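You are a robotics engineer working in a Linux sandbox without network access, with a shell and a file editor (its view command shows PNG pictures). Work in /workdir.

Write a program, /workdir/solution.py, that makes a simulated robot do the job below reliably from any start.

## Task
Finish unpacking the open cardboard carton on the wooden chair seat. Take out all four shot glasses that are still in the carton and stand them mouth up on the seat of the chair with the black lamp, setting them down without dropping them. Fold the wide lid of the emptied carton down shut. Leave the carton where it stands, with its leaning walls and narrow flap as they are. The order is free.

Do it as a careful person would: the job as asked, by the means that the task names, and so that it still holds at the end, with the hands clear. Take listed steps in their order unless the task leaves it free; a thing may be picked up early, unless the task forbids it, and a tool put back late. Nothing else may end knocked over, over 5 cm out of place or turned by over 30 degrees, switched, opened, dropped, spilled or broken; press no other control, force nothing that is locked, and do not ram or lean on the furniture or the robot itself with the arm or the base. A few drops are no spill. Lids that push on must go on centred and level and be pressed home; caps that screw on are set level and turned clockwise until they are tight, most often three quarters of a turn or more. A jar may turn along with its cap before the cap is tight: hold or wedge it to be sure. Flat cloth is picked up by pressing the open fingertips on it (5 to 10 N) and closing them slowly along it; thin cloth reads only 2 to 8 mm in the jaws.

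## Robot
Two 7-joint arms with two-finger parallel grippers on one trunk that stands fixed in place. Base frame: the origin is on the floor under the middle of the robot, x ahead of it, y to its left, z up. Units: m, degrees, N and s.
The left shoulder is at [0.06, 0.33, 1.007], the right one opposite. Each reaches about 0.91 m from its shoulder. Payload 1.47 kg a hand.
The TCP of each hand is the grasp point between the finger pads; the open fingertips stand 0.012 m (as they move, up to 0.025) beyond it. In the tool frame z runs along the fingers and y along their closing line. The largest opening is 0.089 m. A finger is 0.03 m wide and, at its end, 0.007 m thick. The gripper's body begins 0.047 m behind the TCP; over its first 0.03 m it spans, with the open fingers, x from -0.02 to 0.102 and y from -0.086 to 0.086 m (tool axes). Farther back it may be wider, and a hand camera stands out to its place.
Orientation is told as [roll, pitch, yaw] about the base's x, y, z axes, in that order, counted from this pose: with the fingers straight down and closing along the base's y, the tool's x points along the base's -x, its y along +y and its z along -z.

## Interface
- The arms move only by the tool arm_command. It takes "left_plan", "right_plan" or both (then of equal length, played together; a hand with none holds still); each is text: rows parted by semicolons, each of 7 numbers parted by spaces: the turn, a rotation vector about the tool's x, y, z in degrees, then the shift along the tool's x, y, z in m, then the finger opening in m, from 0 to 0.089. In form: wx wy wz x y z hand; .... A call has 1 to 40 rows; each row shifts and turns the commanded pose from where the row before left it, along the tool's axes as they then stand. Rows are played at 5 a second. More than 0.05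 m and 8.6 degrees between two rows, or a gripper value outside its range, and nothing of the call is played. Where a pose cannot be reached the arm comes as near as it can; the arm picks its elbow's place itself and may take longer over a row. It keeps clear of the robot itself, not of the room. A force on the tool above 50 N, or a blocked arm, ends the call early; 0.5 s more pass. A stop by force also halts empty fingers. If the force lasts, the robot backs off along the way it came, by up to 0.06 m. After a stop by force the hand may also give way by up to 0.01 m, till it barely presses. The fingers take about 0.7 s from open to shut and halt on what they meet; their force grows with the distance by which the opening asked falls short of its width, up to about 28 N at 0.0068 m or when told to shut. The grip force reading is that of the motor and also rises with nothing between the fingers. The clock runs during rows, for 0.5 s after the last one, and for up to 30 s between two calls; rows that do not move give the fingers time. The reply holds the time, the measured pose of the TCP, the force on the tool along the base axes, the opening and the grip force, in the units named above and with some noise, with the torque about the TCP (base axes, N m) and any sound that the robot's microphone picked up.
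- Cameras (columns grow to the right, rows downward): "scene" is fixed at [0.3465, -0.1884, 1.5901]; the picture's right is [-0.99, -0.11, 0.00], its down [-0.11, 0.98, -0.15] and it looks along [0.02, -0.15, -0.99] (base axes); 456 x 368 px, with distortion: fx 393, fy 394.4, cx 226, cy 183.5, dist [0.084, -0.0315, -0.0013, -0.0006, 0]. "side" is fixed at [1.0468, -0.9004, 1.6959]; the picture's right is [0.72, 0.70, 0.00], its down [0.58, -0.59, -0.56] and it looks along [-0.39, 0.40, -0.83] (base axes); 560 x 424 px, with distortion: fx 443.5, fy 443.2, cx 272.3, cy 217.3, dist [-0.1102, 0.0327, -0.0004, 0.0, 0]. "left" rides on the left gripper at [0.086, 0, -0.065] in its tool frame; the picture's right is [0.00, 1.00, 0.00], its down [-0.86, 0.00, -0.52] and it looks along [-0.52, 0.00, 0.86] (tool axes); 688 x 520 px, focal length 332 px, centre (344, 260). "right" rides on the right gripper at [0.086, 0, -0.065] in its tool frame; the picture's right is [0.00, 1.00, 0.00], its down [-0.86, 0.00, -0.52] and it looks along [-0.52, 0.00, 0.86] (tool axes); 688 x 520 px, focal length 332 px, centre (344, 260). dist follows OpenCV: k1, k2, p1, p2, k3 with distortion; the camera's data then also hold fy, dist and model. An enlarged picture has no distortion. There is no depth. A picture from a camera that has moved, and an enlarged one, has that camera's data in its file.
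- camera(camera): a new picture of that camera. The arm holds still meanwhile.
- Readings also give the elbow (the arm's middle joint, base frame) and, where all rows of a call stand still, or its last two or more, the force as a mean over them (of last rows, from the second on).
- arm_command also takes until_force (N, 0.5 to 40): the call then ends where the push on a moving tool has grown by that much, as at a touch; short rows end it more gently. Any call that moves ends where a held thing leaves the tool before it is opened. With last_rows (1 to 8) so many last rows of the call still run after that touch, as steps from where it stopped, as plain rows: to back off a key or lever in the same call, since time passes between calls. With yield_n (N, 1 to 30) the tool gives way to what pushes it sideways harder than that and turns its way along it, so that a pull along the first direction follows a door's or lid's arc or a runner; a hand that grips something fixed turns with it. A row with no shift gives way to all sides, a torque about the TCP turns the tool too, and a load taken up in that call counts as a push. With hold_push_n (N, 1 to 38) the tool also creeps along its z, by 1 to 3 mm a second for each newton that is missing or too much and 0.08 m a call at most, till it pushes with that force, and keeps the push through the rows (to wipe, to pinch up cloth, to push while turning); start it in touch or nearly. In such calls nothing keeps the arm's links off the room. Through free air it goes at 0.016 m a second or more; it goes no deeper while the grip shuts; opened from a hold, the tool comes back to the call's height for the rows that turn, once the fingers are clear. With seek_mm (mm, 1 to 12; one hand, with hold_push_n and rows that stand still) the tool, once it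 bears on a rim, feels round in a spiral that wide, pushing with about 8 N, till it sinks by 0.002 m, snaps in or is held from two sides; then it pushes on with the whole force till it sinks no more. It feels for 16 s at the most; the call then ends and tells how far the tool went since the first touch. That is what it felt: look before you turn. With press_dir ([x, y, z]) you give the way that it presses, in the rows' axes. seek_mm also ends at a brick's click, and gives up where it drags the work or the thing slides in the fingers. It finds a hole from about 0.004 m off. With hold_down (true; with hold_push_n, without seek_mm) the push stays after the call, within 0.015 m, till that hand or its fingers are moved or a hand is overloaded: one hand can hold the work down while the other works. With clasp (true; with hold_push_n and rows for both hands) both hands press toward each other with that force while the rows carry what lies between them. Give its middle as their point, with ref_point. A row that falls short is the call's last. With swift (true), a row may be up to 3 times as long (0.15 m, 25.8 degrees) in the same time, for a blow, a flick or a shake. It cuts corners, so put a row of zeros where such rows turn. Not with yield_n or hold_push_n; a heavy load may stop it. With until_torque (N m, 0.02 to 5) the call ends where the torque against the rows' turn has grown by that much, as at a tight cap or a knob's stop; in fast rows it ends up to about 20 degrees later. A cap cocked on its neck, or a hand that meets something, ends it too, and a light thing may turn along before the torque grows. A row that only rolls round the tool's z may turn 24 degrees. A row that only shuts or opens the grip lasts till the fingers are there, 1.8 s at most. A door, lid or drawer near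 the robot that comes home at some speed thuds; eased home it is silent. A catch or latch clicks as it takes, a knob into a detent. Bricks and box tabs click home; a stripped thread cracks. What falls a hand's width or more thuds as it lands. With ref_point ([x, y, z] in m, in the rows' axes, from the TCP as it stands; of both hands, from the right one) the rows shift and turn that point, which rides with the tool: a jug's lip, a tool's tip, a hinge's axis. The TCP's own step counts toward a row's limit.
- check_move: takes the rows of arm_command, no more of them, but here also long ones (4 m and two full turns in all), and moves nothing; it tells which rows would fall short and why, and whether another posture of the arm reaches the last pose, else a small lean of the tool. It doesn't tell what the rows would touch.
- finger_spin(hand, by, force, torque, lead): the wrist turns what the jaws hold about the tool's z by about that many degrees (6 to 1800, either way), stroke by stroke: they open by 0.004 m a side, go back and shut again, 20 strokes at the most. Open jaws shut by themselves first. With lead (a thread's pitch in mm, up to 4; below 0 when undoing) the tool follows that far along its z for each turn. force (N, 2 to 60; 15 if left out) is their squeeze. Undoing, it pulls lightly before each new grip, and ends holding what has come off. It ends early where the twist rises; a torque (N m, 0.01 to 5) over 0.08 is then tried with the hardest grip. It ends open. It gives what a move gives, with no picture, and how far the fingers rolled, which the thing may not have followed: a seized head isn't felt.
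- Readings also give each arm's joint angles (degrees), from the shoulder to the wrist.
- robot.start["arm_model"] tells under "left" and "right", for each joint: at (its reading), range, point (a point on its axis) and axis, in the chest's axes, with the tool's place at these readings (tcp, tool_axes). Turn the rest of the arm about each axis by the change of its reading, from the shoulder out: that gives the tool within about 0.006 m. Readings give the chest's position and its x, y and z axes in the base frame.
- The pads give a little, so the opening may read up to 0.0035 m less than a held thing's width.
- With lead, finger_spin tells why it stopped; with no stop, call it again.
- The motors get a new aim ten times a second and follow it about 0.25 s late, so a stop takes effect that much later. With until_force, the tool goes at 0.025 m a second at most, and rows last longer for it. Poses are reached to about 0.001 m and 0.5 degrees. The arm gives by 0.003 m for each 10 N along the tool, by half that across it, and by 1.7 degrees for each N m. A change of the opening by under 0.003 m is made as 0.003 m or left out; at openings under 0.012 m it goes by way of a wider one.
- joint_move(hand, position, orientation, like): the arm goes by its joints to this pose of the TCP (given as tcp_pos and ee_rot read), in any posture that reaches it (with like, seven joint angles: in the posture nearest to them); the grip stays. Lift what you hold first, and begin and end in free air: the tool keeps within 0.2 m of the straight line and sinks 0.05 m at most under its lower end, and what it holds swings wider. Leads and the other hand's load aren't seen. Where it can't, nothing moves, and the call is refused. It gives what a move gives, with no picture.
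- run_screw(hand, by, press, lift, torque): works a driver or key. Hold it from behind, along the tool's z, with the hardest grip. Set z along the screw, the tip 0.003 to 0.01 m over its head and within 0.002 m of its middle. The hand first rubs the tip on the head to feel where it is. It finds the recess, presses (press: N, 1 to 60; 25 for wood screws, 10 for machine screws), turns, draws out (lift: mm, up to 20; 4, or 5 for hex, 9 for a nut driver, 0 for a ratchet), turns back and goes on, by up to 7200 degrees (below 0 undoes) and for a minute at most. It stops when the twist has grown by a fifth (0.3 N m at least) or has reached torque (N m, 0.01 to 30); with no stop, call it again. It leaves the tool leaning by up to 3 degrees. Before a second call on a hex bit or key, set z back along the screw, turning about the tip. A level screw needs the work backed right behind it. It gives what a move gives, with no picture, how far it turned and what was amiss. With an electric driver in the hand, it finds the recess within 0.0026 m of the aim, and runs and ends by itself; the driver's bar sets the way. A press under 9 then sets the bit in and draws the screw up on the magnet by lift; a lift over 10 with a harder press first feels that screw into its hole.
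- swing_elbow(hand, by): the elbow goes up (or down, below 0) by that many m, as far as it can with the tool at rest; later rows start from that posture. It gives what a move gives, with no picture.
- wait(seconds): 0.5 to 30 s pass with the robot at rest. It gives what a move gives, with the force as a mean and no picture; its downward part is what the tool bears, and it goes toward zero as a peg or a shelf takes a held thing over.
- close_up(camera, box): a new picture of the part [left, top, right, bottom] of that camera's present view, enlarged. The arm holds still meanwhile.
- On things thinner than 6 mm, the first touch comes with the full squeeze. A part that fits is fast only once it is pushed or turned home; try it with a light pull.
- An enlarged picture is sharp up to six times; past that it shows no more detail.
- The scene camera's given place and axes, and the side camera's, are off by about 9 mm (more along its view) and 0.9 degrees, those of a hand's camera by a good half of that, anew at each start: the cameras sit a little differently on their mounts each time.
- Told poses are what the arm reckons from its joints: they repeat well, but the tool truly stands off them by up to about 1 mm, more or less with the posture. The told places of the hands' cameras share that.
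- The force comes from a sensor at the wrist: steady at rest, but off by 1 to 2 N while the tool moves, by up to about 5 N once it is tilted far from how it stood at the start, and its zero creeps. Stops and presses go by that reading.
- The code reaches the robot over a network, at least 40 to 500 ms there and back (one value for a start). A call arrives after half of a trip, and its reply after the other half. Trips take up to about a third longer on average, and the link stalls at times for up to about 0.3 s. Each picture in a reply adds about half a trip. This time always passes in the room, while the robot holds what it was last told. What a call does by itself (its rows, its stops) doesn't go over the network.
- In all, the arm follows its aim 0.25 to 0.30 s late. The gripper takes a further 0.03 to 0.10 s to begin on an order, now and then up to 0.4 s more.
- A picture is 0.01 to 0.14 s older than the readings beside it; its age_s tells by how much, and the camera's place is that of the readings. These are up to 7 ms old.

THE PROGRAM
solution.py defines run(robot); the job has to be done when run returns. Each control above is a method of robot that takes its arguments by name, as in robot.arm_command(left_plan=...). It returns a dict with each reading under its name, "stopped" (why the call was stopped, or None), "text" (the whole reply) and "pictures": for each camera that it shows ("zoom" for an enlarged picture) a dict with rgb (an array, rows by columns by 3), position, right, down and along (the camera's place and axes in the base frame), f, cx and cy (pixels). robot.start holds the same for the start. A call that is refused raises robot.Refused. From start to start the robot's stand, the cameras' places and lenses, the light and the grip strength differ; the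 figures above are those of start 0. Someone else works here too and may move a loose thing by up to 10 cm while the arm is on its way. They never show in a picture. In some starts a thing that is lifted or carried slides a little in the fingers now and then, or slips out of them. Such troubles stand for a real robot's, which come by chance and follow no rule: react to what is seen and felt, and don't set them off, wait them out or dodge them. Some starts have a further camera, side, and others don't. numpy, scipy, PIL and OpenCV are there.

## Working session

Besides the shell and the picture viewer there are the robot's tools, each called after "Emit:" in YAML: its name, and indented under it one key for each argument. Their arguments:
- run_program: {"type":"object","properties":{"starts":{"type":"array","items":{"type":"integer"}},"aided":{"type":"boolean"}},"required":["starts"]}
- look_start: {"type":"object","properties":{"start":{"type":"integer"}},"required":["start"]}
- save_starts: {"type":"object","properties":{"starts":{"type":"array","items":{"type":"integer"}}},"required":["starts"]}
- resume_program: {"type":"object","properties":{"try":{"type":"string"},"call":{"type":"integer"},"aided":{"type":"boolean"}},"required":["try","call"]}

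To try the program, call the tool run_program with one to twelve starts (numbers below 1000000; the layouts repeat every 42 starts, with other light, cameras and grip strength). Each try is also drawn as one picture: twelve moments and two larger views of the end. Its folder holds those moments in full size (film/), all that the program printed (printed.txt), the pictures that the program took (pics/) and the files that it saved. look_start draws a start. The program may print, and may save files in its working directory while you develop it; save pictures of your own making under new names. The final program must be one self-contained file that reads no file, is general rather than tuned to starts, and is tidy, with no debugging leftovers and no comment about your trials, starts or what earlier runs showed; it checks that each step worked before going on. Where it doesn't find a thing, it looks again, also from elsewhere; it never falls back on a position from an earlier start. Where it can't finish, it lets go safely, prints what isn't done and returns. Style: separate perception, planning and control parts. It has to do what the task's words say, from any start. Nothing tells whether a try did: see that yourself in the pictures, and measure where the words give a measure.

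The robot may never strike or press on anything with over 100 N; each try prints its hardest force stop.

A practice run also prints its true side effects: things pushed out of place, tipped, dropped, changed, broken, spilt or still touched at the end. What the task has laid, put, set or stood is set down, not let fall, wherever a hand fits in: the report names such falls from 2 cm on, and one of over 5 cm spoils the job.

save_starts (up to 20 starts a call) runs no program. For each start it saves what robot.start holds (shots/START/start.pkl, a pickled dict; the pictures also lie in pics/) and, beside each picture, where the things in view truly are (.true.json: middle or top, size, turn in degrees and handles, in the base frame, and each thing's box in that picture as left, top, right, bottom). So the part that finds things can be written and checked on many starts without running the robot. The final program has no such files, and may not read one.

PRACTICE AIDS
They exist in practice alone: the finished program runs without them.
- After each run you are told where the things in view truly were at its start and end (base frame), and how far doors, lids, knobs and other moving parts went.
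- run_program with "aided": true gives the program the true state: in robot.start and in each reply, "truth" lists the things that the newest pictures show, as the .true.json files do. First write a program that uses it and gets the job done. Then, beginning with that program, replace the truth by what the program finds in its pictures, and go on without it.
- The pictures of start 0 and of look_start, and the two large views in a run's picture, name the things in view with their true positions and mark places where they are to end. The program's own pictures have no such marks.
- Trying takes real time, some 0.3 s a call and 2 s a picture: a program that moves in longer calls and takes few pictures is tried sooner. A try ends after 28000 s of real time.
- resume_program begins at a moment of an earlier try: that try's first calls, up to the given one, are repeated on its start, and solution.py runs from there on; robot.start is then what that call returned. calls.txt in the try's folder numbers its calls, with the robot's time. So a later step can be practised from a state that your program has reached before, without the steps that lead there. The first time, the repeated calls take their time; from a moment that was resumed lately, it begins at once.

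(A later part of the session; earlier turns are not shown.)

```bash
cd /workdir; cat > summ.py <<'E'
import json,glob,pickle,sys
import numpy as np
def truth(s):
    T={};gl={}
    for f in glob.glob(f'shots/{s}/pics/*.true.json'):
        for t in json.load(open(f))['things']:
            if t['name']=='shot glass': gl[tuple(t['centre'])]=t
            else: T[t['name']]=t
    return T,list(gl.values())
def frame(T):
    b=T['chair carton back wall'];ax=np.array(b['axis'][:2]);ax/=np.linalg.norm(ax)
    if 'chair carton' in T:
        a=np.radians(T['chair carton']['yaw'])
        v=np.array([np.cos(a),np.sin(a)]); ax=v*np.sign(v@ax)
    u=np.array([ax[1],-ax[0]])
    c=np.array(b['pivot'][:2])-0.0815*u
    return c,u,ax
if __name__=='__main__':
  for s in range(int(sys.argv[1]),int(sys.argv[2])):
    try: st=pickle.load(open(f'shots/{s}/start.pkl','rb'))
    except: continue
    T,gl=truth(s)
    c,u,v=frame(T)
    R=np.array([u,v])
    loc=lambda p: tuple(float(x) for x in np.round(R@(np.array(p[:2])-c),3))
    print(s,'side' in st['pictures'],'L',st['left_tcp_pos'],st['left_ee_rot'],'R',st['right_tcp_pos'],st['right_ee_rot'])
    print('   carton',c.round(3),round(np.degrees(np.arctan2(u[1],u[0]))),'seat',loc(T['right chair seat']['top']),T['right chair seat']['top'][2],T['right chair seat']['yaw']+90,'lid',[T.get(k,{}).get('now') for k in ('chair carton lid','chair carton back wall','chair carton front wall','chair carton top flap','chair carton slotted tuck')],'lamp',loc(T['lamp head']['pivot']) if 'lamp head' in T else None)
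    print('   ',sorted([loc(g['centre']) for g in gl]), {(g['size'][0],g['size'][2]) for g in gl})
E
python3 summ.py 0 30; grep -h -o '{"name": "work lamp"[^}]*}' shots/*/pics/*true.json; grep -h -o '{"name": "right wooden chair"[^}]*}' shots/*/pics/*true.json | head -3
```

```text
0 True L [0.5238, -0.1047, 0.8808] [0.0, 0.0, 0.0] R [0.3834, -0.4621, 0.8313] [0.0, 0.0, 0.0]
   carton [ 0.39  -0.274] -1 seat (0.126, -0.309) 0.45 0.0 lid [72.0, 14.0, 45.0, 100.0, 0.0] lamp (0.304, -0.44)
    [(-0.053, -0.025), (-0.052, 0.078), (0.001, -0.076), (0.001, 0.027)] {(0.046, 0.064)}
1 True L [0.5801, 0.2723, 0.8383] [0.0, 0.0, 0.0] R [0.3459, -0.1829, 0.8633] [-0.1, -0.1, 0.2]
   carton [0.469 0.013] 44 seat (0.126, -0.309) 0.45 45.0 lid [72.0, 14.0, 45.0, 100.0, 0.0] lamp None
    [(-0.054, -0.026), (-0.054, 0.077), (-0.0, -0.077), (-0.0, 0.026)] {(0.046, 0.064)}
2 True L [0.5927, 0.2436, 0.8804] [0.0, 0.0, 0.0] R [0.5024, -0.1427, 0.8437] [0.0, 0.0, 0.0]
   carton [0.433 0.047] 44 seat (0.126, -0.31) 0.45 45.0 lid [72.0, 14.0, 45.0, 100.0, 0.0] lamp (0.305, -0.441)
    [(-0.053, -0.026), (-0.052, 0.078), (0.0, -0.077), (0.0, 0.025)] {(0.046, 0.064)}
3 True L [0.5281, -0.0772, 0.8806] [0.0, 0.1, 0.0] R [0.4048, -0.4727, 0.7807] [0.1, 0.0, -0.1]
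   carton [ 0.39  -0.274] -1 seat (0.126, -0.309) 0.45 0.0 lid [72.0, 14.0, 45.0, 100.0, 0.0] lamp (0.304, -0.44)
    [(-0.053, -0.025), (-0.052, 0.078), (0.001, -0.076), (0.001, 0.027)] {(0.046, 0.064)}
4 True L [0.5785, 0.2755, 0.8613] [0.0, 0.0, 0.0] R [0.503, -0.2484, 0.8084] [0.0, 0.0, 0.1]
   carton [0.469 0.012] 44 seat (0.125, -0.309) 0.45 45.0 lid [72.0, 14.0, 45.0, 100.0, 0.0] lamp (0.304, -0.44)
    [(-0.054, -0.025), (-0.054, 0.078), (-0.001, -0.076), (-0.0, 0.026)] {(0.046, 0.064)}
5 True L [0.5958, 0.2623, 0.8807] [0.0, 0.0, 0.0] R [0.6066, -0.1547, 0.7957] [0.0, 0.0, 0.1]
   carton [0.433 0.047] 44 seat (0.126, -0.31) 0.45 45.0 lid [72.0, 14.0, 45.0, 100.0, 0.0] lamp (0.305, -0.441)
    [(-0.053, -0.026), (-0.052, 0.078), (0.0, -0.077), (0.0, 0.025)] {(0.046, 0.064)}
6 True L [0.5884, -0.015, 0.8075] [0.0, 0.0, -0.1] R [0.4384, -0.4801, 0.8372] [0.1, 0.0, 0.0]
   carton [ 0.39  -0.274] -1 seat (0.126, -0.309) 0.45 0.0 lid [72.0, 14.0, 45.0, 100.0, 0.0] lamp (0.304, -0.44)
    [(-0.053, -0.025), (-0.052, 0.078), (0.001, -0.076), (0.001, 0.027)] {(0.046, 0.064)}
7 True L [0.5045, 0.2115, 0.7713] [0.1, -0.1, -0.1] R [0.5345, -0.2661, 0.785] [0.2, 0.0, -0.2]
   carton [0.469 0.012] 44 seat (0.125, -0.309) 0.45 45.0 lid [72.0, 14.0, 45.0, 100.0, 0.0] lamp (0.304, -0.44)
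    [(-0.054, -0.025), (-0.054, 0.078), (-0.001, -0.076), (-0.0, 0.026)] {(0.046, 0.064)}
8 True L [0.5888, 0.2535, 0.8212] [0.0, 0.0, 0.1] R [0.5614, -0.1938, 0.8516] [0.0, 0.0, 0.1]
   carton [0.433 0.047] 44 seat (0.126, -0.31) 0.45 45.0 lid [72.0, 14.0, None, 100.0, 0.0] lamp (0.305, -0.441)
    [(-0.053, -0.026), (-0.052, 0.078), (0.0, -0.077), (0.0, 0.025)] {(0.046, 0.064)}
9 True L [0.5299, -0.0642, 0.8808] [0.1, 0.1, 0.0] R [0.3504, -0.3876, 0.7855] [0.0, 0.0, 0.0]
   carton [ 0.39  -0.274] -1 seat (0.126, -0.309) 0.45 0.0 lid [72.0, 14.0, 45.0, 100.0, 0.0] lamp (0.305, -0.44)
    [(-0.053, -0.025), (-0.052, 0.078), (0.001, -0.076), (0.001, 0.027)] {(0.046, 0.064)}
10 True L [0.5906, 0.2445, 0.832] [0.0, 0.0, 0.0] R [0.3418, -0.1904, 0.8108] [-0.1, 0.1, 0.0]
   carton [0.469 0.011] 44 seat (0.125, -0.309) 0.45 45.0 lid [72.0, 14.0, 45.0, 100.0, 0.0] lamp None
    [(-0.054, -0.025), (-0.053, 0.078), (-0.001, -0.076), (0.0, 0.027)] {(0.046, 0.064)}
11 True L [0.5971, 0.2322, 0.8279] [0.0, 0.0, 0.0] R [0.368, -0.135, 0.8532] [0.0, 0.0, 0.0]
   carton [0.433 0.047] 44 seat (0.126, -0.31) 0.45 45.0 lid [72.0, 14.0, 45.0, 100.0, 0.0] lamp None
    [(-0.053, -0.026), (-0.052, 0.078), (0.0, -0.077), (0.0, 0.025)] {(0.046, 0.064)}
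12 True L [0.525, -0.0976, 0.8809] [0.0, 0.0, -0.1] R [0.3935, -0.4853, 0.8313] [0.1, 0.0, -0.1]
   carton [ 0.39  -0.274] -1 seat (0.126, -0.309) 0.45 0.0 lid [72.0, 14.0, 45.0, 100.0, 0.0] lamp (0.304, -0.44)
    [(-0.053, -0.025), (-0.052, 0.078), (0.001, -0.076), (0.001, 0.027)] {(0.046, 0.064)}
13 True L [0.6056, 0.2093, 0.8751] [0.0, 0.0, 0.0] R [0.3719, -0.1234, 0.8451] [0.0, 0.0, 0.0]
   carton [0.469 0.012] 44 seat (0.125, -0.309) 0.45 45.0 lid [72.0, 14.0, 45.0, 100.0, 0.0] lamp None
    [(-0.054, -0.025), (-0.054, 0.078), (-0.001, -0.076), (-0.0, 0.026)] {(0.046, 0.064)}
14 True L [0.3401, 0.1938, 0.8706] [0.0, 0.0, 0.1] R [0.3718, -0.1232, 0.8737] [0.0, 0.0, 0.1]
   carton [0.433 0.047] 44 seat (0.126, -0.31) 0.45 45.0 lid [72.0, 14.0, 45.0, 100.0, 0.0] lamp None
    [(-0.053, -0.026), (-0.052, 0.078), (0.0, -0.077), (0.0, 0.025)] {(0.046, 0.064)}
15 True L [0.5305, -0.0615, 0.8808] [0.0, 0.0, 0.0] R [0.3923, -0.4796, 0.7783] [0.0, 0.0, -0.1]
   carton [ 0.39  -0.274] -1 seat (0.126, -0.309) 0.45 0.0 lid [72.0, 14.0, 45.0, 100.0, 0.0] lamp (0.304, -0.44)
    [(-0.053, -0.025), (-0.052, 0.078), (0.001, -0.076), (0.001, 0.027)] {(0.046, 0.064)}
16 True L [0.3547, 0.1677, 0.8012] [0.0, -0.1, 0.2] R [0.5235, -0.2782, 0.7893] [0.0, 0.0, 0.1]
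   carton [0.469 0.012] 44 seat (0.125, -0.309) 0.45 45.0 lid [72.0, 14.0, 45.0, 100.0, 0.0] lamp (0.304, -0.44)
    [(-0.054, -0.025), (-0.054, 0.078), (-0.001, -0.076), (-0.0, 0.026)] {(0.046, 0.064)}
17 True L [0.5763, 0.2482, 0.873] [0.0, 0.0, 0.1] R [0.4754, -0.1887, 0.7924] [0.0, -0.1, 0.1]
   carton [0.433 0.047] 44 seat (0.126, -0.31) 0.45 45.0 lid [72.0, 14.0, 45.0, 100.0, 0.0] lamp (0.305, -0.441)
    [(-0.053, -0.026), (-0.052, 0.078), (0.0, -0.077), (0.0, 0.025)] {(0.046, 0.064)}
18 True L [0.5211, -0.0213, 0.8395] [0.0, 0.1, 0.0] R [0.3799, -0.4839, 0.8034] [0.0, 0.0, -0.1]
   carton [ 0.39  -0.274] -1 seat (0.126, -0.309) 0.45 0.0 lid [72.0, 14.0, 45.0, 100.0, 0.0] lamp (0.305, -0.44)
    [(-0.053, -0.025), (-0.052, 0.078), (0.001, -0.076), (0.001, 0.027)] {(0.046, 0.064)}
19 True L [0.5688, 0.1702, 0.8357] [0.0, 0.0, 0.0] R [0.4704, -0.2515, 0.7764] [0.0, 0.0, -0.1]
   carton [0.469 0.012] 44 seat (0.125, -0.309) 0.45 45.0 lid [72.0, 14.0, 45.0, 100.0, 0.0] lamp None
    [(-0.054, -0.025), (-0.054, 0.078), (-0.001, -0.076), (-0.0, 0.026)] {(0.046, 0.064)}
20 True L [0.5856, 0.2411, 0.8796] [0.0, 0.0, 0.0] R [0.5582, -0.1462, 0.8635] [-0.1, 0.0, -0.1]
   carton [0.433 0.048] 44 seat (0.127, -0.31) 0.45 45.0 lid [72.0, 14.0, None, 100.0, 0.0] lamp (0.307, -0.44)
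    [(-0.053, -0.026), (-0.052, 0.077), (0.0, -0.077), (0.0, 0.025)] {(0.046, 0.064)}
21 True L [0.5683, 0.2368, 0.8761] [0.0, 0.0, 0.1] R [0.5774, -0.3176, 0.8804] [-0.1, 0.0, 0.0]
   carton [0.469 0.013] 44 seat (0.126, -0.309) 0.45 45.0 lid [72.0, 14.0, None, None, None] lamp (0.306, -0.439)
    [(-0.054, -0.026), (-0.054, 0.077), (-0.0, -0.077), (-0.0, 0.026)] {(0.046, 0.064)}
22 True L [0.5884, 0.2492, 0.8811] [0.0, 0.0, 0.1] R [0.6013, -0.2281, 0.7883] [0.0, 0.0, 0.0]
   carton [0.433 0.048] 44 seat (0.127, -0.31) 0.45 45.0 lid [72.0, 14.0, 45.0, 100.0, 0.0] lamp (0.307, -0.44)
    [(-0.053, -0.026), (-0.052, 0.077), (0.0, -0.077), (0.0, 0.025)] {(0.046, 0.064)}
23 True L [0.6084, 0.2009, 0.8581] [0.0, 0.0, 0.0] R [0.4447, -0.2477, 0.7746] [0.0, 0.0, 0.0]
   carton [0.469 0.012] 44 seat (0.125, -0.309) 0.45 45.0 lid [72.0, 14.0, 45.0, 100.0, 0.0] lamp None
    [(-0.054, -0.025), (-0.054, 0.078), (-0.001, -0.076), (-0.0, 0.026)] {(0.046, 0.064)}
24 True L [0.5977, 0.2306, 0.8787] [0.0, -0.1, 0.0] R [0.6358, -0.1771, 0.8304] [0.0, 0.0, 0.1]
   carton [0.433 0.048] 44 seat (0.127, -0.31) 0.45 45.0 lid [72.0, 14.0, None, None, 0.0] lamp (0.307, -0.44)
    [(-0.053, -0.026), (-0.052, 0.077), (0.0, -0.077), (0.0, 0.025)] {(0.046, 0.064)}
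25 True L [0.5992, 0.2274, 0.8479] [-0.1, 0.0, 0.1] R [0.5638, -0.1918, 0.7981] [0.0, 0.0, 0.0]
   carton [0.469 0.012] 44 seat (0.125, -0.309) 0.45 45.0 lid [72.0, 14.0, 45.0, 100.0, 0.0] lamp (0.304, -0.44)
    [(-0.054, -0.025), (-0.054, 0.078), (-0.001, -0.076), (-0.0, 0.026)] {(0.046, 0.064)}
26 True L [0.5523, 0.3212, 0.8764] [0.0, 0.0, 0.0] R [0.5667, -0.2189, 0.7854] [0.0, 0.0, 0.0]
   carton [0.433 0.047] 44 seat (0.126, -0.31) 0.45 45.0 lid [72.0, 14.0, 45.0, 100.0, 0.0] lamp (0.305, -0.441)
    [(-0.053, -0.026), (-0.052, 0.078), (0.0, -0.077), (0.0, 0.025)] {(0.046, 0.064)}
27 True L [0.5888, 0.2229, 0.8805] [0.0, 0.0, 0.0] R [0.4445, -0.2245, 0.7976] [0.0, -0.1, 0.0]
   carton [0.469 0.012] 44 seat (0.125, -0.309) 0.45 45.0 lid [72.0, 14.0, 45.0, 100.0, 0.0] lamp None
    [(-0.054, -0.025), (-0.054, 0.078), (-0.001, -0.076), (-0.0, 0.026)] {(0.046, 0.064)}
{"name": "work lamp", "centre": [0.647, -0.672, 0.662], "size": [0.175, 0.175, 0.424], "yaw": -90.0, "tilt": 0, "foot_top_z": [0.45, 0.874], "box": [0, 194, 16, 253]}
{"name": "work lamp", "centre": [0.647, -0.672, 0.662], "size": [0.175, 0.175, 0.424], "yaw": -90.0, "tilt": 0, "foot_top_z": [0.45, 0.874], "box": [145, 271, 274, 373]}
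{"name": "work lamp", "centre": [0.647, -0.672, 0.662], "size": [0.175, 0.175, 0.424], "yaw": -90.0, "tilt": 0, "foot_top_z": [0.45, 0.874], "box": [59, 343, 141, 374]}
{"name": "work lamp", "centre": [0.647, -0.672, 0.662], "size": [0.175, 0.175, 0.424], "yaw": -90.0, "tilt": 0, "foot_top_z": [0.45, 0.874], "box": [359, 106, 474, 310]}
{"name": "work lamp", "centre": [0.898, -0.052, 0.662], "size": [0.175, 0.175, 0.424], "yaw": -45.0, "tilt": 0, "foot_top_z": [0.45, 0.874], "box": [136, 259, 245, 434]}
{"name": "work lamp", "centre": [0.898, -0.052, 0.662], "size": [0.175, 0.175, 0.424], "yaw": -45.0, "tilt": 0, "foot_top_z": [0.45, 0.874], "box": [368, 256, 481, 520]}
{"name": "work lamp", "centre": [0.898, -0.052, 0.662], "size": [0.175, 0.175, 0.424], "yaw": -45.0, "tilt": 0, "foot_top_z": [0.45, 0.874], "box": [115, 269, 200, 373]}
{"name": "work lamp", "centre": [0.898, -0.052, 0.662], "size": [0.175, 0.175, 0.424], "yaw": -45.0, "tilt": 0, "foot_top_z": [0.45, 0.874], "box": [1, 88, 118, 282]}
{"name": "work lamp", "centre": [0.647, -0.672, 0.662], "size": [0.175, 0.175, 0.424], "yaw": -90.0, "tilt": 0, "foot_top_z": [0.45, 0.874], "box": [0, 191, 25, 265]}
{"name": "work lamp", "centre": [0.647, -0.672, 0.662], "size": [0.175, 0.175, 0.424], "yaw": -90.0, "tilt": 0, "foot_top_z": [0.45, 0.874], "box": [139, 261, 267, 363]}
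{"name": "work lamp", "centre": [0.647, -0.672, 0.662], "size": [0.175, 0.175, 0.424], "yaw": -90.0, "tilt": 0, "foot_top_z": [0.45, 0.874], "box": [-8, 256, 128, 339]}
{"name": "work lamp", "centre": [0.647, -0.672, 0.662], "size": [0.175, 0.175, 0.424], "yaw": -90.0, "tilt": 0, "foot_top_z": [0.45, 0.874], "box": [357, 90, 475, 281]}
{"name": "work lamp", "centre": [0.898, -0.052, 0.662], "size": [0.175, 0.175, 0.424], "yaw": -45.0, "tilt": 0, "foot_top_z": [0.45, 0.874], "box": [119, 261, 223, 341]}
{"name": "work lamp", "centre": [0.898, -0.052, 0.662], "size": [0.175, 0.175, 0.424], "yaw": -45.0, "tilt": 0, "foot_top_z": [0.45, 0.874], "box": [354, 291, 468, 520]}
{"name": "work lamp", "centre": [0.898, -0.052, 0.662], "size": [0.175, 0.175, 0.424], "yaw": -45.0, "tilt": 0, "foot_top_z": [0.45, 0.874], "box": [340, 192, 458, 255]}
{"name": "work lamp", "centre": [0.898, -0.052, 0.662], "size": [0.175, 0.175, 0.424], "yaw": -45.0, "tilt": 0, "foot_top_z": [0.45, 0.874], "box": [35, 133, 123, 273]}
{"name": "right wooden chair", "centre": [0.58, -0.576, 0.467], "size": [0.449, 0.562, 0.934], "yaw": -90.0, "tilt": 0, "foot_top_z": [0.0, 0.934], "box": [0, 0, 202, 505]}
{"name": "right wooden chair", "centre": [0.58, -0.576, 0.467], "size": [0.449, 0.562, 0.934], "yaw": -90.0, "tilt": 0, "foot_top_z": [0.0, 0.934], "box": [71, 50, 449, 520]}
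{"name": "right wooden chair", "centre": [0.58, -0.576, 0.467], "size": [0.449, 0.562, 0.934], "yaw": -90.0, "tilt": 0, "foot_top_z": [0.0, 0.934], "box": [111, 169, 362, 373]}Traceback (most recent call last):
  File "/workdir/summ.py", line 23, in <module>
    c,u,v=frame(T)
          ~~~~~^^^
  File "/workdir/summ.py", line 11, in frame
    b=T['chair carton back wall'];ax=np.array(b['axis'][:2]);ax/=np.linalg.norm(ax)
      ~^^^^^^^^^^^^^^^^^^^^^^^^^^
KeyError: 'chair carton back wall'
```

```bash
cd /workdir; mkdir -p view; cat > mont.py <<'E'
import sys,cv2,numpy as np
def mont(files,out,cols,w=None,labels=None):
    ims=[cv2.imread(f) if isinstance(f,str) else f for f in files]
    w=w or ims[0].shape[1]
    h=int(w*ims[0].shape[0]/ims[0].shape[1])
    ims=[cv2.resize(i,(w,h),interpolation=cv2.INTER_AREA if i.shape[1]>w else cv2.INTER_CUBIC) for i in ims]
    if labels:
        for i,l in zip(ims,labels): cv2.putText(i,str(l),(5,20),0,0.6,(0,255,255),2)
    while len(ims)%cols: ims.append(np.zeros_like(ims[0]))
    cv2.imwrite(out,np.vstack([np.hstack(ims[i:i+cols]) for i in range(0,len(ims),cols)]))
E
python3 -c "
from mont import mont
mont([f'shots/{s}/pics/000_scene.png' for s in range(12)],'view/a.png',4,456,range(12))
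mont([f'shots/{s}/pics/000_scene.png' for s in range(12,24)],'view/b.png',4,456,range(12,24))
"
```

```text
(no output)
```

View /workdir/view/a.png

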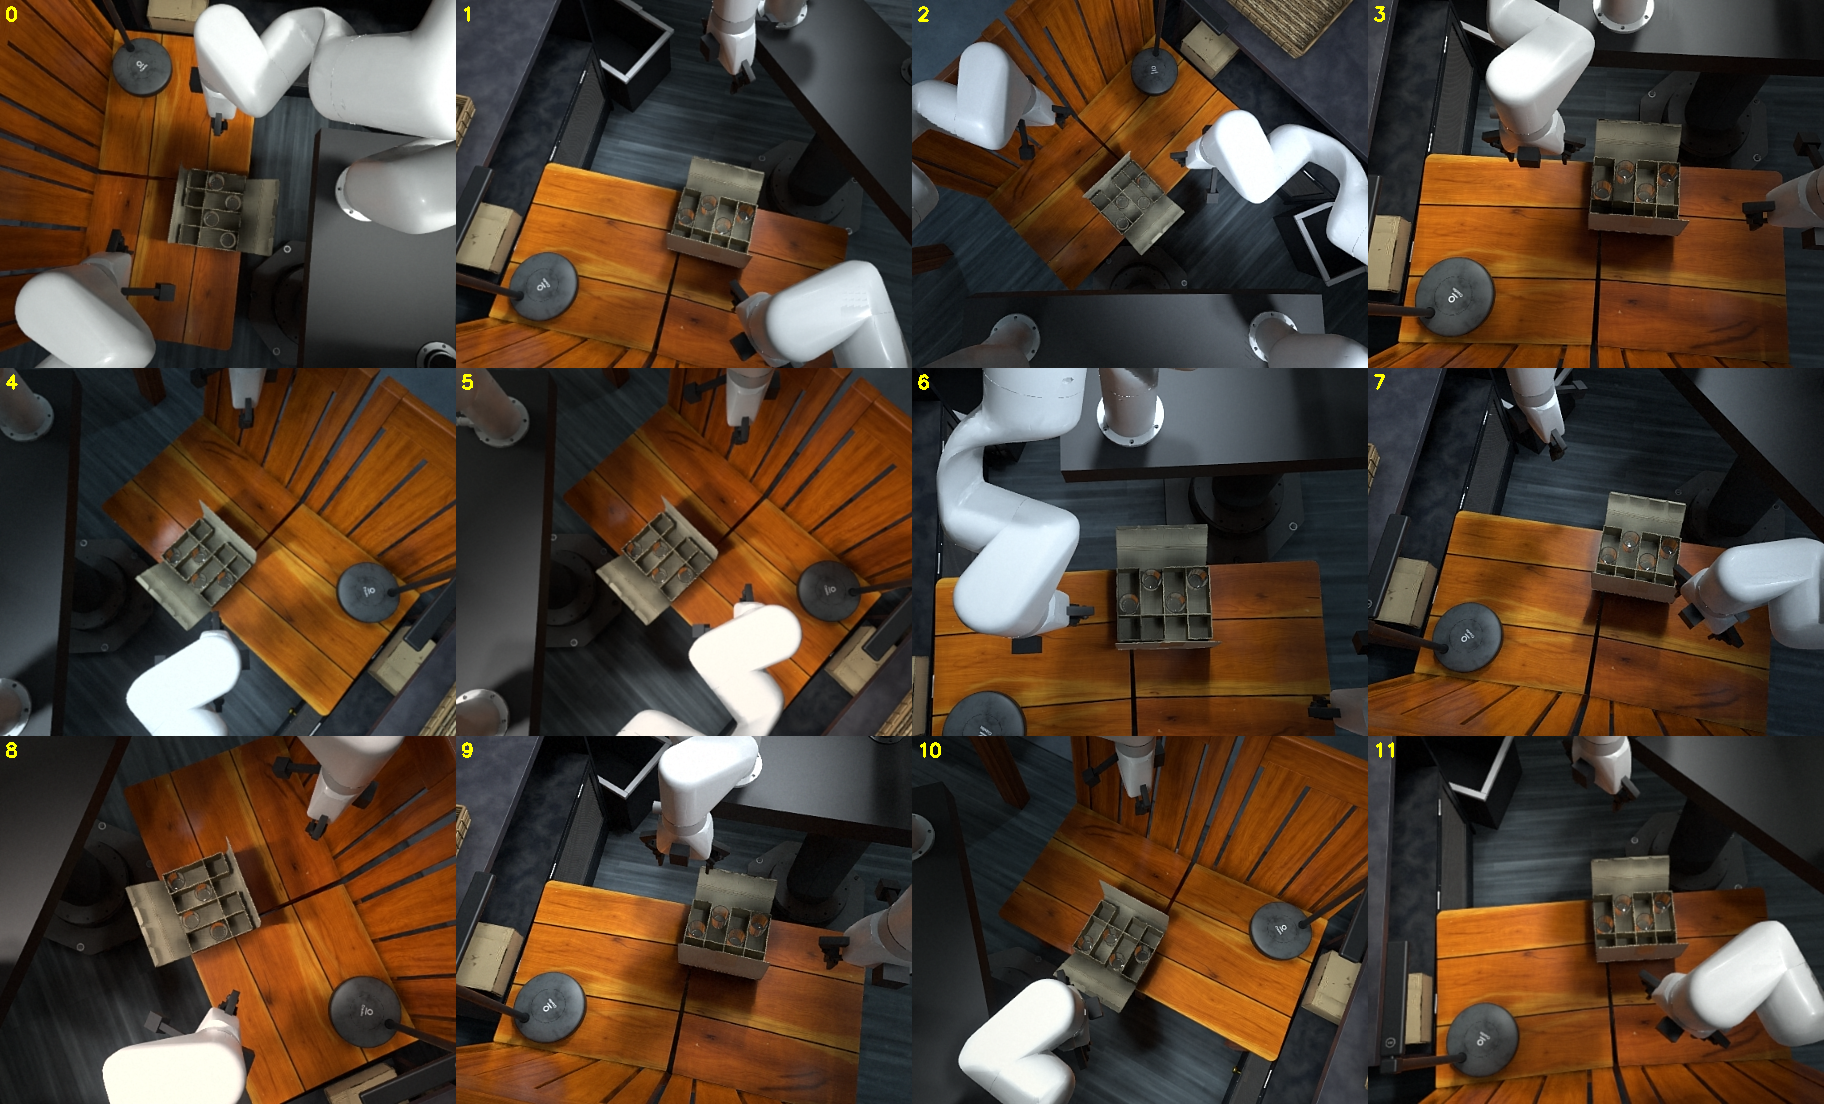

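```bash
cd /workdir; cat > lib_explore.py <<'E'
import numpy as np, cv2, pickle
from scipy.spatial.transform import Rotation as Rot
R0=np.diag([-1.,1,-1])
def rpy(r): return Rot.from_euler('xyz',r,degrees=True).as_matrix()@R0
class Arm:
    def __init__(s,robot,hand):
        s.r=robot;s.h=hand;s.last=robot.start;s.open=s.last[hand+'_gripper_width']; s.open=min(s.open,0.089)
    @property
    def p(s): return np.array(s.last[s.h+'_tcp_pos'])
    @property
    def R(s): return rpy(s.last[s.h+'_ee_rot'])
    def show(s,tag=''):
        l=s.last;h=s.h
        print(tag,'t',l['t'],l[h+'_tcp_pos'],l[h+'_ee_rot'],'F',l[h+'_ft_force'],'T',l[h+'_wrist_torque'],'w',l[h+'_gripper_width'],'g',l[h+'_grip_force'],'q',l[h+'_joint angles'],'stop',l['stopped'])
    def rows(s,ways,step=0.04,turn=8):
        p,R=s.p,s.R;out=[]
        for q,Q,w in ways:
            q=np.array(q,float)
            rv=Rot.from_matrix(R.T@Q).as_rotvec()
            n=max(1,int(np.ceil(np.linalg.norm(q-p)/step-1e-6)),int(np.ceil(np.degrees(np.linalg.norm(rv))/turn-1e-6)))
            d=(q-p)/n;dR=Rot.from_rotvec(rv/n).as_matrix()
            for i in range(n):
                out.append([*np.degrees(rv/n),*(R.T@d),w]);R=R@dR
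            p=q
        return out
    def play(s,rows,**k):
        for i in range(0,len(rows),40):
            s.last=s.r.arm_command(**{s.h+'_plan':';'.join(' '.join('%.5f'%x for x in r) for r in rows[i:i+40])},**k)
            if s.last['stopped']: break
        return s.last
    def go(s,p=None,R=None,w=None,step=0.04,turn=8,**k):
        if w is not None: s.open=w
        return s.play(s.rows([(s.p if p is None else p,s.R if R is None else R,s.open)],step,turn),**k)
    def grip(s,w,n=1,**k):
        s.open=w
        return s.play([[0,0,0,0,0,0,w]]*n,**k)
def save(name,pic):
    pickle.dump(pic,open(name+'.pkl','wb'))
E
cat lib_explore.py > solution.py; cat >> solution.py <<'E'
def run(robot):
    a=Arm(robot,'right');b=Arm(robot,'left')
    b.go([0.45,0.2,0.9]);b.show()
    a.last=b.last
    print(b.last['text'], list(b.last['pictures']))
    for i,(p,r) in enumerate([([0.36,-0.274,0.75],[0,20,0]),([0.36,-0.274,0.66],[0,20,0]),([0.36,-0.274,0.60],[0,0,0]),([0.33,-0.274,0.60],[0,-20,0]),([0.34,-0.36,0.66],[0,0,0]),([0.34,-0.40,0.62],[0,0,70])]):
        a.go(p,rpy(r));a.show()
        print(list(a.last['pictures']))
        c=robot.camera(camera='right');save(f'v{i}',c['pictures']['right'])
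        z=robot.close_up(camera='right',box=[172,130,516,390])
    print(z['text'],{k:v for k,v in z['pictures']['zoom'].items() if k!='rgb'},z['pictures']['zoom']['rgb'].shape)
    print(c['truth'])
E
```

```text
(no output)
```

Emit:
run_program:
  starts: [0]
  aided: true

```text
start 0: the program ran to its end; ended at 17 s after 19 calls; force stops 0; side effects: none; picture: runs/003_start0/film.png
truly, at the start (base frame, m): shot glass middle [0.339, -0.195, 0.484], turned 93.0 degrees; right chair seat top [0.51, -0.585, 0.45], turned -90.0 degrees; shot glass middle [0.389, -0.35, 0.484], turned -132.0 degrees; shot glass middle [0.391, -0.247, 0.484], turned 102.0 degrees; shot glass middle [0.336, -0.298, 0.484], turned 94.0 degrees; chair carton lid middle [0.484, -0.275, 0.581], turned to 72.0 degrees (shut 0.0, open 100.0); lamp head middle [0.579, -0.719, 0.862], turned to -0.1 degrees (shut -20.0, open 70.0); lamp button middle [0.651, -0.719, 0.869], slid to -0.0 (shut 0.0, open 0.002); chair carton slotted tuck middle [0.224, -0.27, 0.537], turned to 0.0 degrees (shut 0.0, open 80.0); chair carton top flap middle [0.24, -0.27, 0.514], turned to 100.0 degrees (shut 0.0, open 100.0); chair carton middle [0.39, -0.273, 0.483], turned -91.0 degrees; chair carton back wall middle [0.48, -0.275, 0.485], turned to 14.0 degrees (shut 0.0, open 90.0); chair carton front wall middle [0.285, -0.271, 0.475], turned to 45.0 degrees (shut 0.0, open 90.0); left wooden chair middle [0.578, -0.124, 0.467], turned -90.0 degrees
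truly, at the end (base frame, m): shot glass middle [0.339, -0.195, 0.484], turned 93.0 degrees; right chair seat top [0.51, -0.585, 0.45], turned -90.0 degrees; shot glass middle [0.389, -0.35, 0.484], turned -132.0 degrees; shot glass middle [0.391, -0.247, 0.484], turned 102.0 degrees; shot glass middle [0.336, -0.298, 0.484], turned 94.0 degrees; chair carton lid middle [0.484, -0.275, 0.581], turned to 72.0 degrees (shut 0.0, open 100.0); chair carton slotted tuck middle [0.224, -0.27, 0.537], turned to 0.0 degrees (shut 0.0, open 80.0); chair carton top flap middle [0.24, -0.27, 0.514], turned to 100.0 degrees (shut 0.0, open 100.0); chair carton middle [0.39, -0.273, 0.483], turned -91.0 degrees; chair carton front wall middle [0.285, -0.271, 0.475], turned to 45.0 degrees (shut 0.0, open 90.0); chair carton back wall middle [0.48, -0.275, 0.485], turned to 14.0 degrees (shut 0.0, open 90.0); right wooden chair middle [0.58, -0.576, 0.467], turned -90.0 degrees; left wooden chair middle [0.578, -0.124, 0.467], turned -90.0 degrees; work lamp middle [0.647, -0.672, 0.662], turned -90.0 degrees
truly, parts that move: chair carton lid turns from 0 (shut) to 100 (open) degrees: 72 at the start, 72 to 72 on the way, 72 at the end; lamp head turns from -20 (shut) to 70 (open) degrees: -0.1 at the start, -0.1 to -0.1 on the way, -0.1 at the end; lamp button slides from 0 (shut) to 2 (open) mm: -0 at the start, -0 to -0 on the way, -0 at the end; chair carton slotted tuck turns from 0 (shut) to 80 (open) degrees: 0 at the start, 0 to 0 on the way, 0 at the end; chair carton top flap turns from 0 (shut) to 100 (open) degrees: 100 at the start, 100 to 100 on the way, 100 at the end; chair carton back wall turns from 0 (shut) to 90 (open) degrees: 14 at the start, 14 to 14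 on the way, 14 at the end; chair carton front wall turns from 0 (shut) to 90 (open) degrees: 45 at the start, 45 to 45 on the way, 45 at the end
-01, -5.000e-04]), 'down': array([0.2889, 0.8066, 0.5157]), 'along': array([ 0.1744,  0.4854, -0.8567]), 'f': 663.7, 'cx': 344.0, 'cy': 260.0, 'age_s': 0.107} (520, 688, 3)
[{'name': 'shot glass', 'centre': [0.339, -0.195, 0.484], 'size': [0.046, 0.046, 0.064], 'yaw': 93.0, 'tilt': 0, 'foot_top_z': [0.452, 0.516]}, {'name': 'right chair seat', 'top': [0.51, -0.585, 0.45], 'size': [0.38, 0.38], 'yaw': -90.0}, {'name': 'shot glass', 'centre': [0.389, -0.35, 0.484], 'size': [0.046, 0.046, 0.064], 'yaw': -132.0, 'tilt': 0, 'foot_top_z': [0.452, 0.516]}, {'name': 'shot glass', 'centre': [0.391, -0.247, 0.484], 'size': [0.046, 0.046, 0.064], 'yaw': 102.0, 'tilt': 0, 'foot_top_z': [0.452, 0.516]}, {'name': 'shot glass', 'centre': [0.336, -0.298, 0.484], 'size': [0.046, 0.046, 0.064], 'yaw': 94.0, 'tilt': 0, 'foot_top_z': [0.452, 0.516]}, {'name': 'chair carton lid', 'centre': [0.484, -0.275, 0.581], 'handles': [[0.479, -0.275, 0.641]], 'moves': 'turns', 'axis': [0.02, 1.0, 0.0], 'pivot': [0.488, -0.275, 0.518], 'now': 72.0, 'shut_open': [0.0, 100.0]}, {'name': 'chair carton slotted tuck', 'centre': [0.224, -0.27, 0.537], 'moves': 'turns', 'axis': [0.02, 1.0, 0.0], 'pivot': [0.219, -0.269, 0.529], 'now': 0.0, 'shut_open': [0.0, 80.0]}, {'name': 'chair carton top flap', 'centre': [0.24, -0.27, 0.514], 'handles': [[0.22, -0.269, 0.528]], 'moves': 'turns', 'axis': [-0.02, -1.0, 0.0], 'pivot': [0.262, -0.27, 0.499], 'now': 100.0, 'shut_open': [0.0, 100.0]}, {'name': 'chair carton', 'centre': [0.39, -0.273, 0.483], 'size': [0.208, 0.164, 0.066], 'yaw': -91.0, 'tilt': 0, 'foot_top_z': [0.45, 0.515]}, {'name': 'chair carton front wall', 'centre':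 [0.285, -0.271, 0.475], 'handles': [[0.265, -0.27, 0.496]], 'moves': 'turns', 'axis': [-0.02, -1.0, 0.0], 'pivot': [0.308, -0.271, 0.452], 'now': 45.0, 'shut_open': [0.0, 90.0]}, {'name': 'chair carton back wall', 'centre': [0.48, -0.275, 0.485], 'handles': [[0.487, -0.275, 0.514]], 'moves': 'turns', 'axis': [0.02, 1.0, 0.0], 'pivot': [0.471, -0.275, 0.452], 'now': 14.0, 'shut_open': [0.0, 90.0]}, {'name': 'right wooden chair', 'centre': [0.58, -0.576, 0.467], 'size': [0.449, 0.562, 0.934], 'yaw': -90.0, 'tilt': 0, 'foot_top_z': [0.0, 0.934]}, {'name': 'left wooden chair', 'centre': [0.578, -0.124, 0.467], 'size': [0.449, 0.56, 0.934], 'yaw': -90.0, 'tilt': 0, 'foot_top_z': [0.0, 0.934]}, {'name': 'work lamp', 'centre': [0.647, -0.672, 0.662], 'size': [0.175, 0.175, 0.424], 'yaw': -90.0, 'tilt': 0, 'foot_top_z': [0.45, 0.874]}]
```

```bash
cd /workdir; ls runs/003_start0 runs/003_start0/pics; cut -c1-330 runs/003_start0/printed.txt | head -60; cat runs/003_start0/calls.txt | cut -c1-150
```

```text
runs/003_start0:
calls.txt
film
film.png
pics
printed.txt
solution.py
v0.pkl
v1.pkl
v2.pkl
v3.pkl
v4.pkl
v5.pkl

runs/003_start0/pics:
000_left.json
000_left.png
000_right.json
000_right.png
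000_scene.json
000_scene.png
000_side.json
000_side.png
004_right.json
004_right.png
005_zoom.json
005_zoom.png
007_right.json
007_right.png
008_zoom.json
008_zoom.png
010_right.json
010_right.png
011_zoom.json
011_zoom.png
014_right.json
014_right.png
015_zoom.json
015_zoom.png
017_right.json
017_right.png
018_zoom.json
018_zoom.png
020_right.json
020_right.png
022_zoom.json
022_zoom.png
 t 3.0 [0.4503, 0.2001, 0.9002] [0.0, 0.0, 0.0] F [-0.3, 0.2, -0.4] T [-0.04, -0.05, 0.0] w 0.0888 g 0.1 q [19.4, -6.1, -0.9, 135.4, -0.1, 50.7, -161.4] stop None
t: 3.0
left_tcp_pos: [0.4503, 0.2001, 0.9002]
left_ee_rot: [0.0, 0.0, 0.0]
left_ft_force: [-0.3, 0.2, -0.4]
left_wrist_torque: [-0.04, -0.05, 0.0]
left_gripper_width: 0.0888
left_grip_force: 0.1
left_joint angles: [19.4, -6.1, -0.9, 135.4, -0.1, 50.7, -161.4]
left_elbow: [0.08, 0.3241, 1.3038]
right_tcp_pos: [0.3834, -0.462, 0.8313]
right_ee_rot: [0.0, 0.0, 0.0]
right_ft_force: [-0.3, -0.1, 0.0]
right_wrist_torque: [0.02, -0.05, 0.01]
right_gripper_width: 0.0888
right_grip_force: 0.0
right_joint angles: [-65.0, -12.6, 44.1, 151.8, 14.2, 38.1, 147.2]
right_elbow: [0.0819, -0.29, 1.3011]
left joints allow a turn about the tool's z of: [10.0, -340.0]
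chest position: [-0.0002, -0.0, 1.0069]
chest axes: [[1.0, 0.0, 0.0], [0.0, 1.0, 0.0], [0.0, 0.0, 1.0]] []
 t 5.3 [0.3599, -0.274, 0.75] [-0.2, 20.0, -0.3] F [0.4, 0.1, -0.2] T [0.0, 0.06, 0.0] w 0.0888 g 0.0 q [-105.7, -23.7, 117.3, 143.5, 31.8, 51.2, 164.4] stop None
[]
 t 7.3 [0.3598, -0.2738, 0.66] [0.3, 20.0, 0.4] F [-0.1, 0.1, 0.5] T [-0.01, -0.04, 0.01] w 0.0888 g 0.0 q [-120.8, -39.9, 137.0, 139.0, 50.9, 43.9, 151.1] stop None
[]
 t 9.2 [0.3605, -0.2749, 0.6001] [-0.2, 0.0, 0.0] F [-0.2, 0.0, 0.2] T [0.0, -0.03, 0.0] w 0.0888 g 0.0 q [-127.3, -45.8, 155.0, 140.6, 101.0, 17.8, 113.1] stop None
[]
 t 11.0 [0.33, -0.274, 0.5998] [0.1, -20.2, -0.1] F [-0.1, 0.0, -0.3] T [0.01, -0.03, 0.01] w 0.0888 g 0.0 q [-103.2, -53.0, 145.0, 149.8, 159.1, 30.8, 76.1] stop None
[]
 t 12.9 [0.3398, -0.36, 0.66] [0.2, 0.3, -0.3] F [0.1, 0.3, 0.4] T [-0.05, 0.03, -0.01] w 0.0888 g 0.0 q [-128.0, -34.0, 140.4, 152.7, 89.6, 21.2, 108.1] stop None
[]
 t 16.0 [0.3406, -0.3994, 0.6204] [-0.1, 0.0, 70.2] F [-0.3, 0.2, 0.4] T [-0.03, -0.04, 0.01] w 0.0888 g 0.1 q [-131.6, -48.7, 138.6, 146.7, 102.7, 30.5, 23.5] stop None
[]
2.00 times; it has an f, cx and cy of its own {'position': array([ 0.3111, -0.4803,  0.6857]), 'right': array([-9.414e-01,  3.375e-01, -5.000e-04]), 'down': array([0.2889, 0.8066, 0.5157]), 'along': array([ 0.1744,  0.4854, -0.8567]), 'f': 663.7, 'cx': 344.0, 'cy': 260.0, 'age_s': 0.107} (520, 688, 3)
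[{'name': 'shot glass', 'centre': [0.339, -0.195, 0.484], 'size': [0.046, 0.046, 0.064], 'yaw': 93.0, 'tilt': 0, 'foot_top_z': [0.452, 0.516]}, {'name': 'right chair seat', 'top': [0.51, -0.585, 0.45], 'size': [0.38, 0.38], 'yaw': -90.0}, {'name': 'shot glass', 'centre': [0.389, -0.35, 0.484], 'size': [0.046, 0.046, 0.064], 'yaw
1 3.0 s arm_command
2 5.3 s arm_command
3 5.5 s camera
4 5.9 s close_up
5 7.3 s arm_command
6 7.5 s camera
7 7.8 s close_up
8 9.2 s arm_command
9 9.3 s camera
10 9.6 s close_up
11 11.0 s arm_command
12 11.2 s camera
13 11.5 s close_up
14 12.9 s arm_command
15 13.1 s camera
16 13.4 s close_up
17 16.0 s arm_command
18 16.1 s camera
19 16.4 s close_up
```

```bash
cd /workdir; python3 -c "
from mont import mont
mont([f'runs/003_start0/pics/{s:03d}_right.png' for s in (4,7,10,14,17,20)],'view/a.png',3)
"
```

```text
(no output)
```

View /workdir/view/a.png

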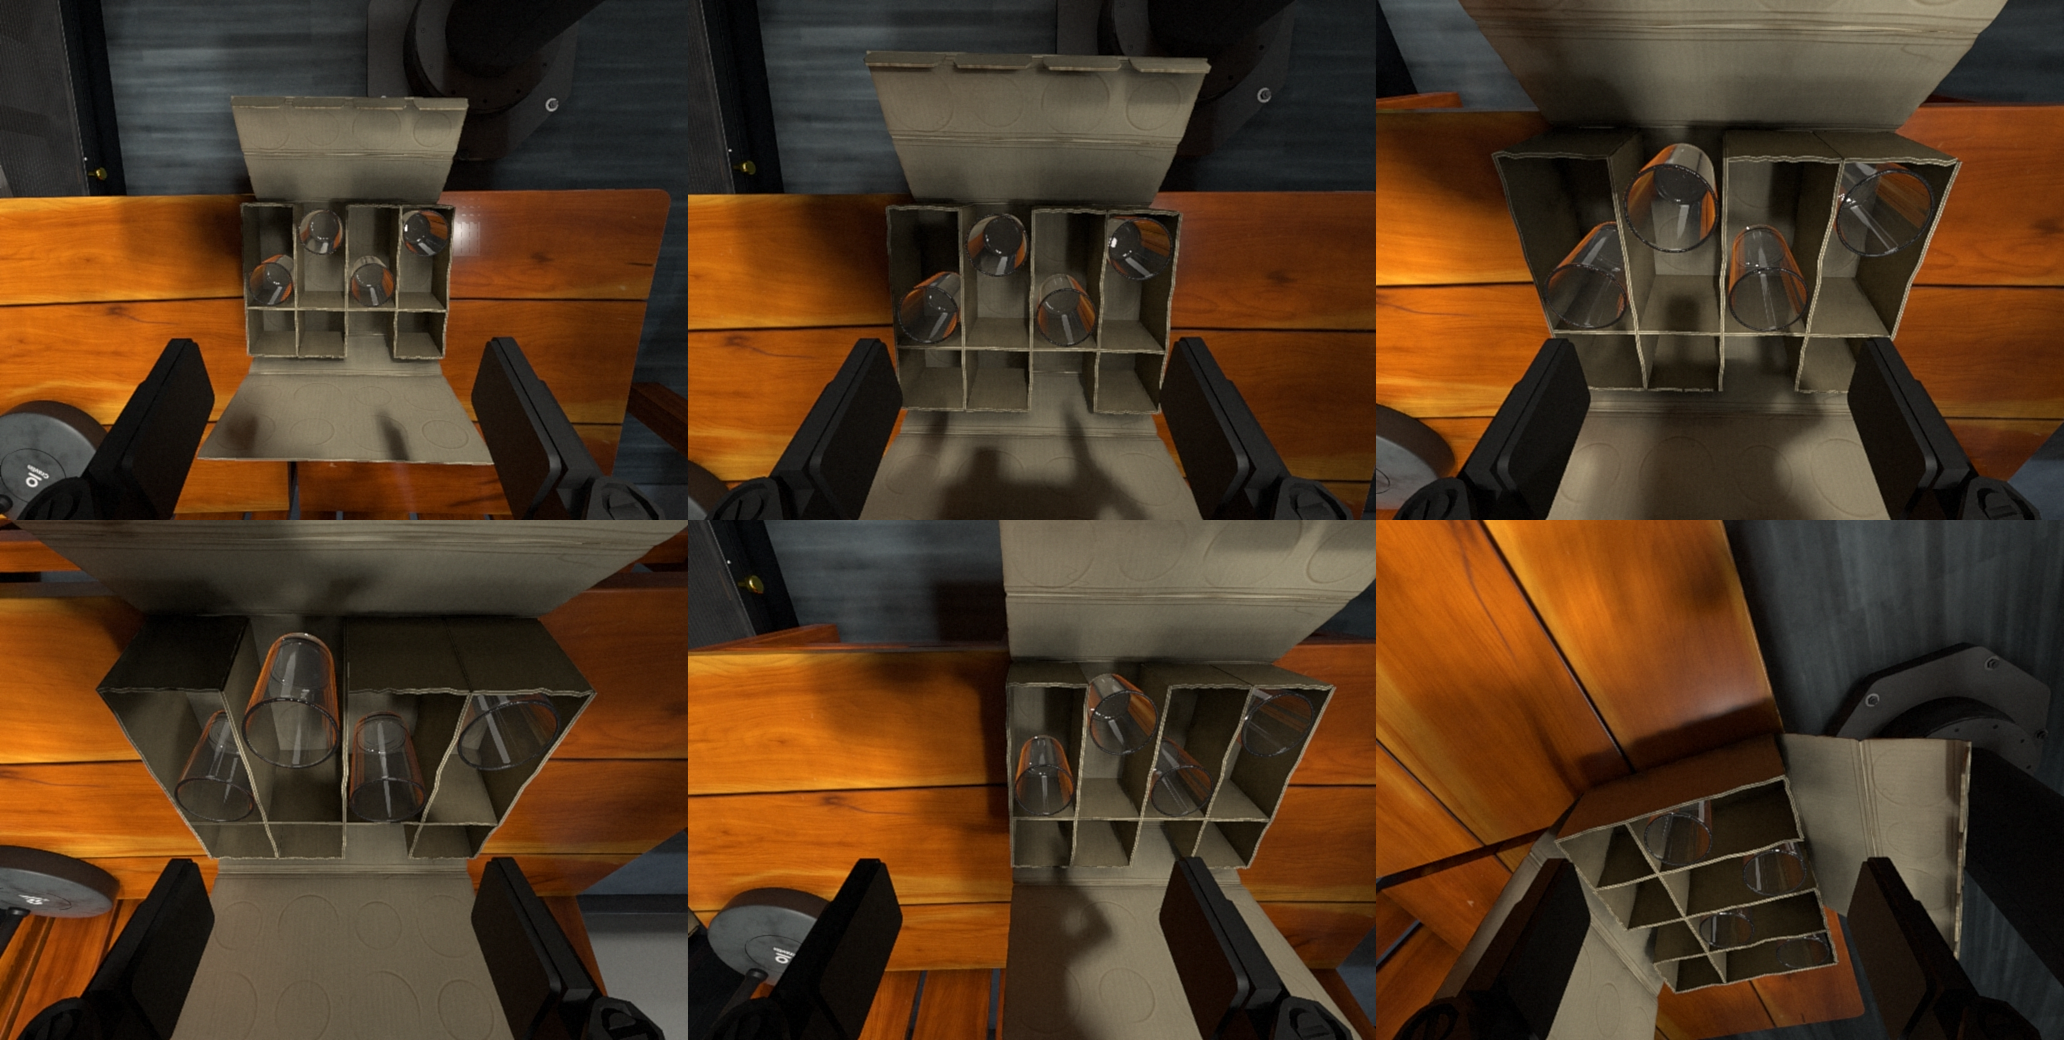

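View /workdir/runs/003_start0/film.png

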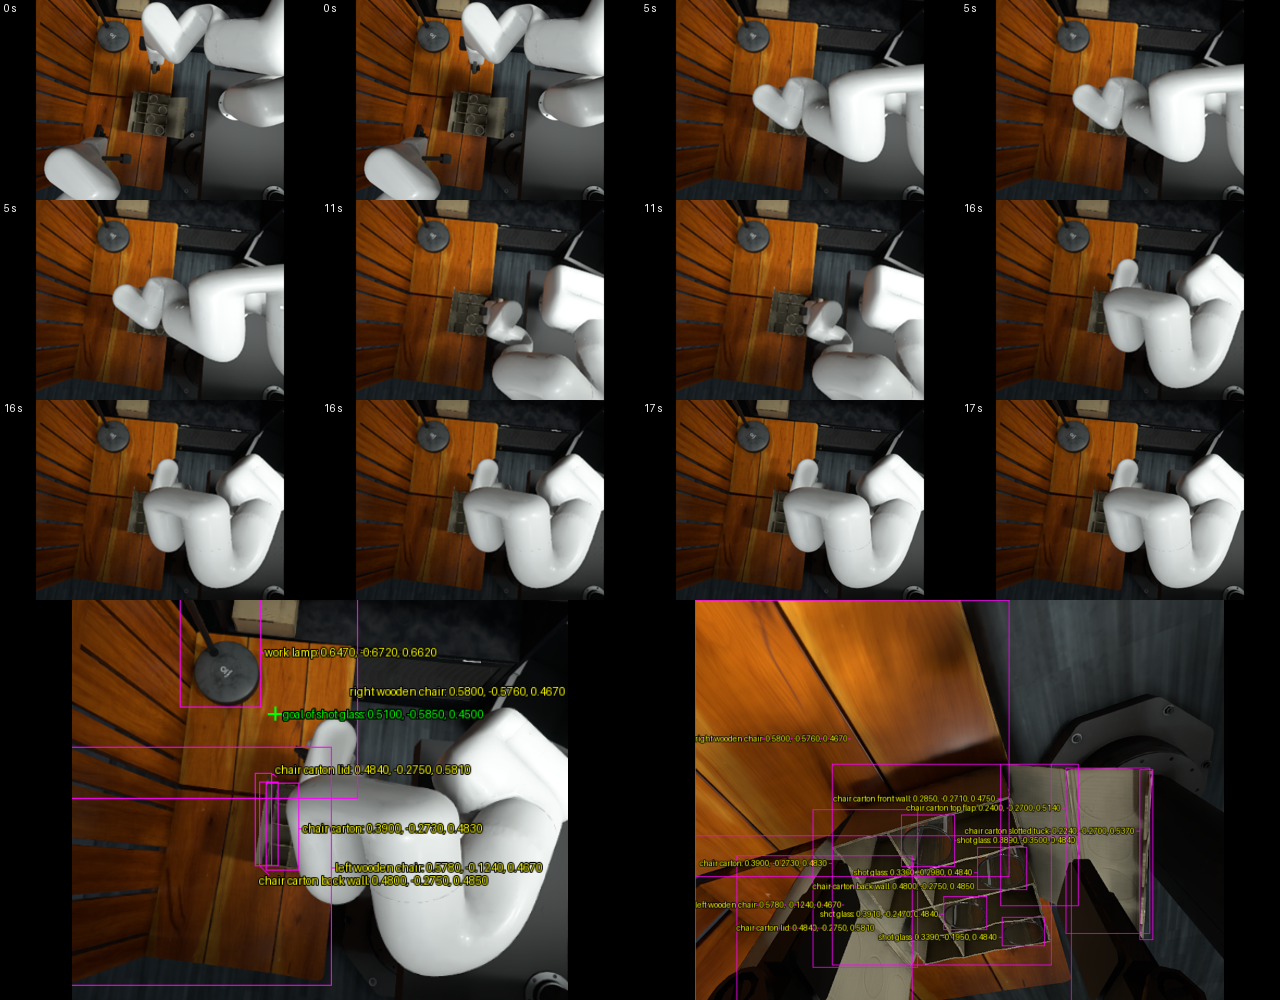

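```bash
cd /workdir; python3 -c "
from mont import mont
mont([f'runs/003_start0/pics/{s:03d}_zoom.png' for s in (5,8,11,15)],'view/a.png',2)
"
```

```text
(no output)
```

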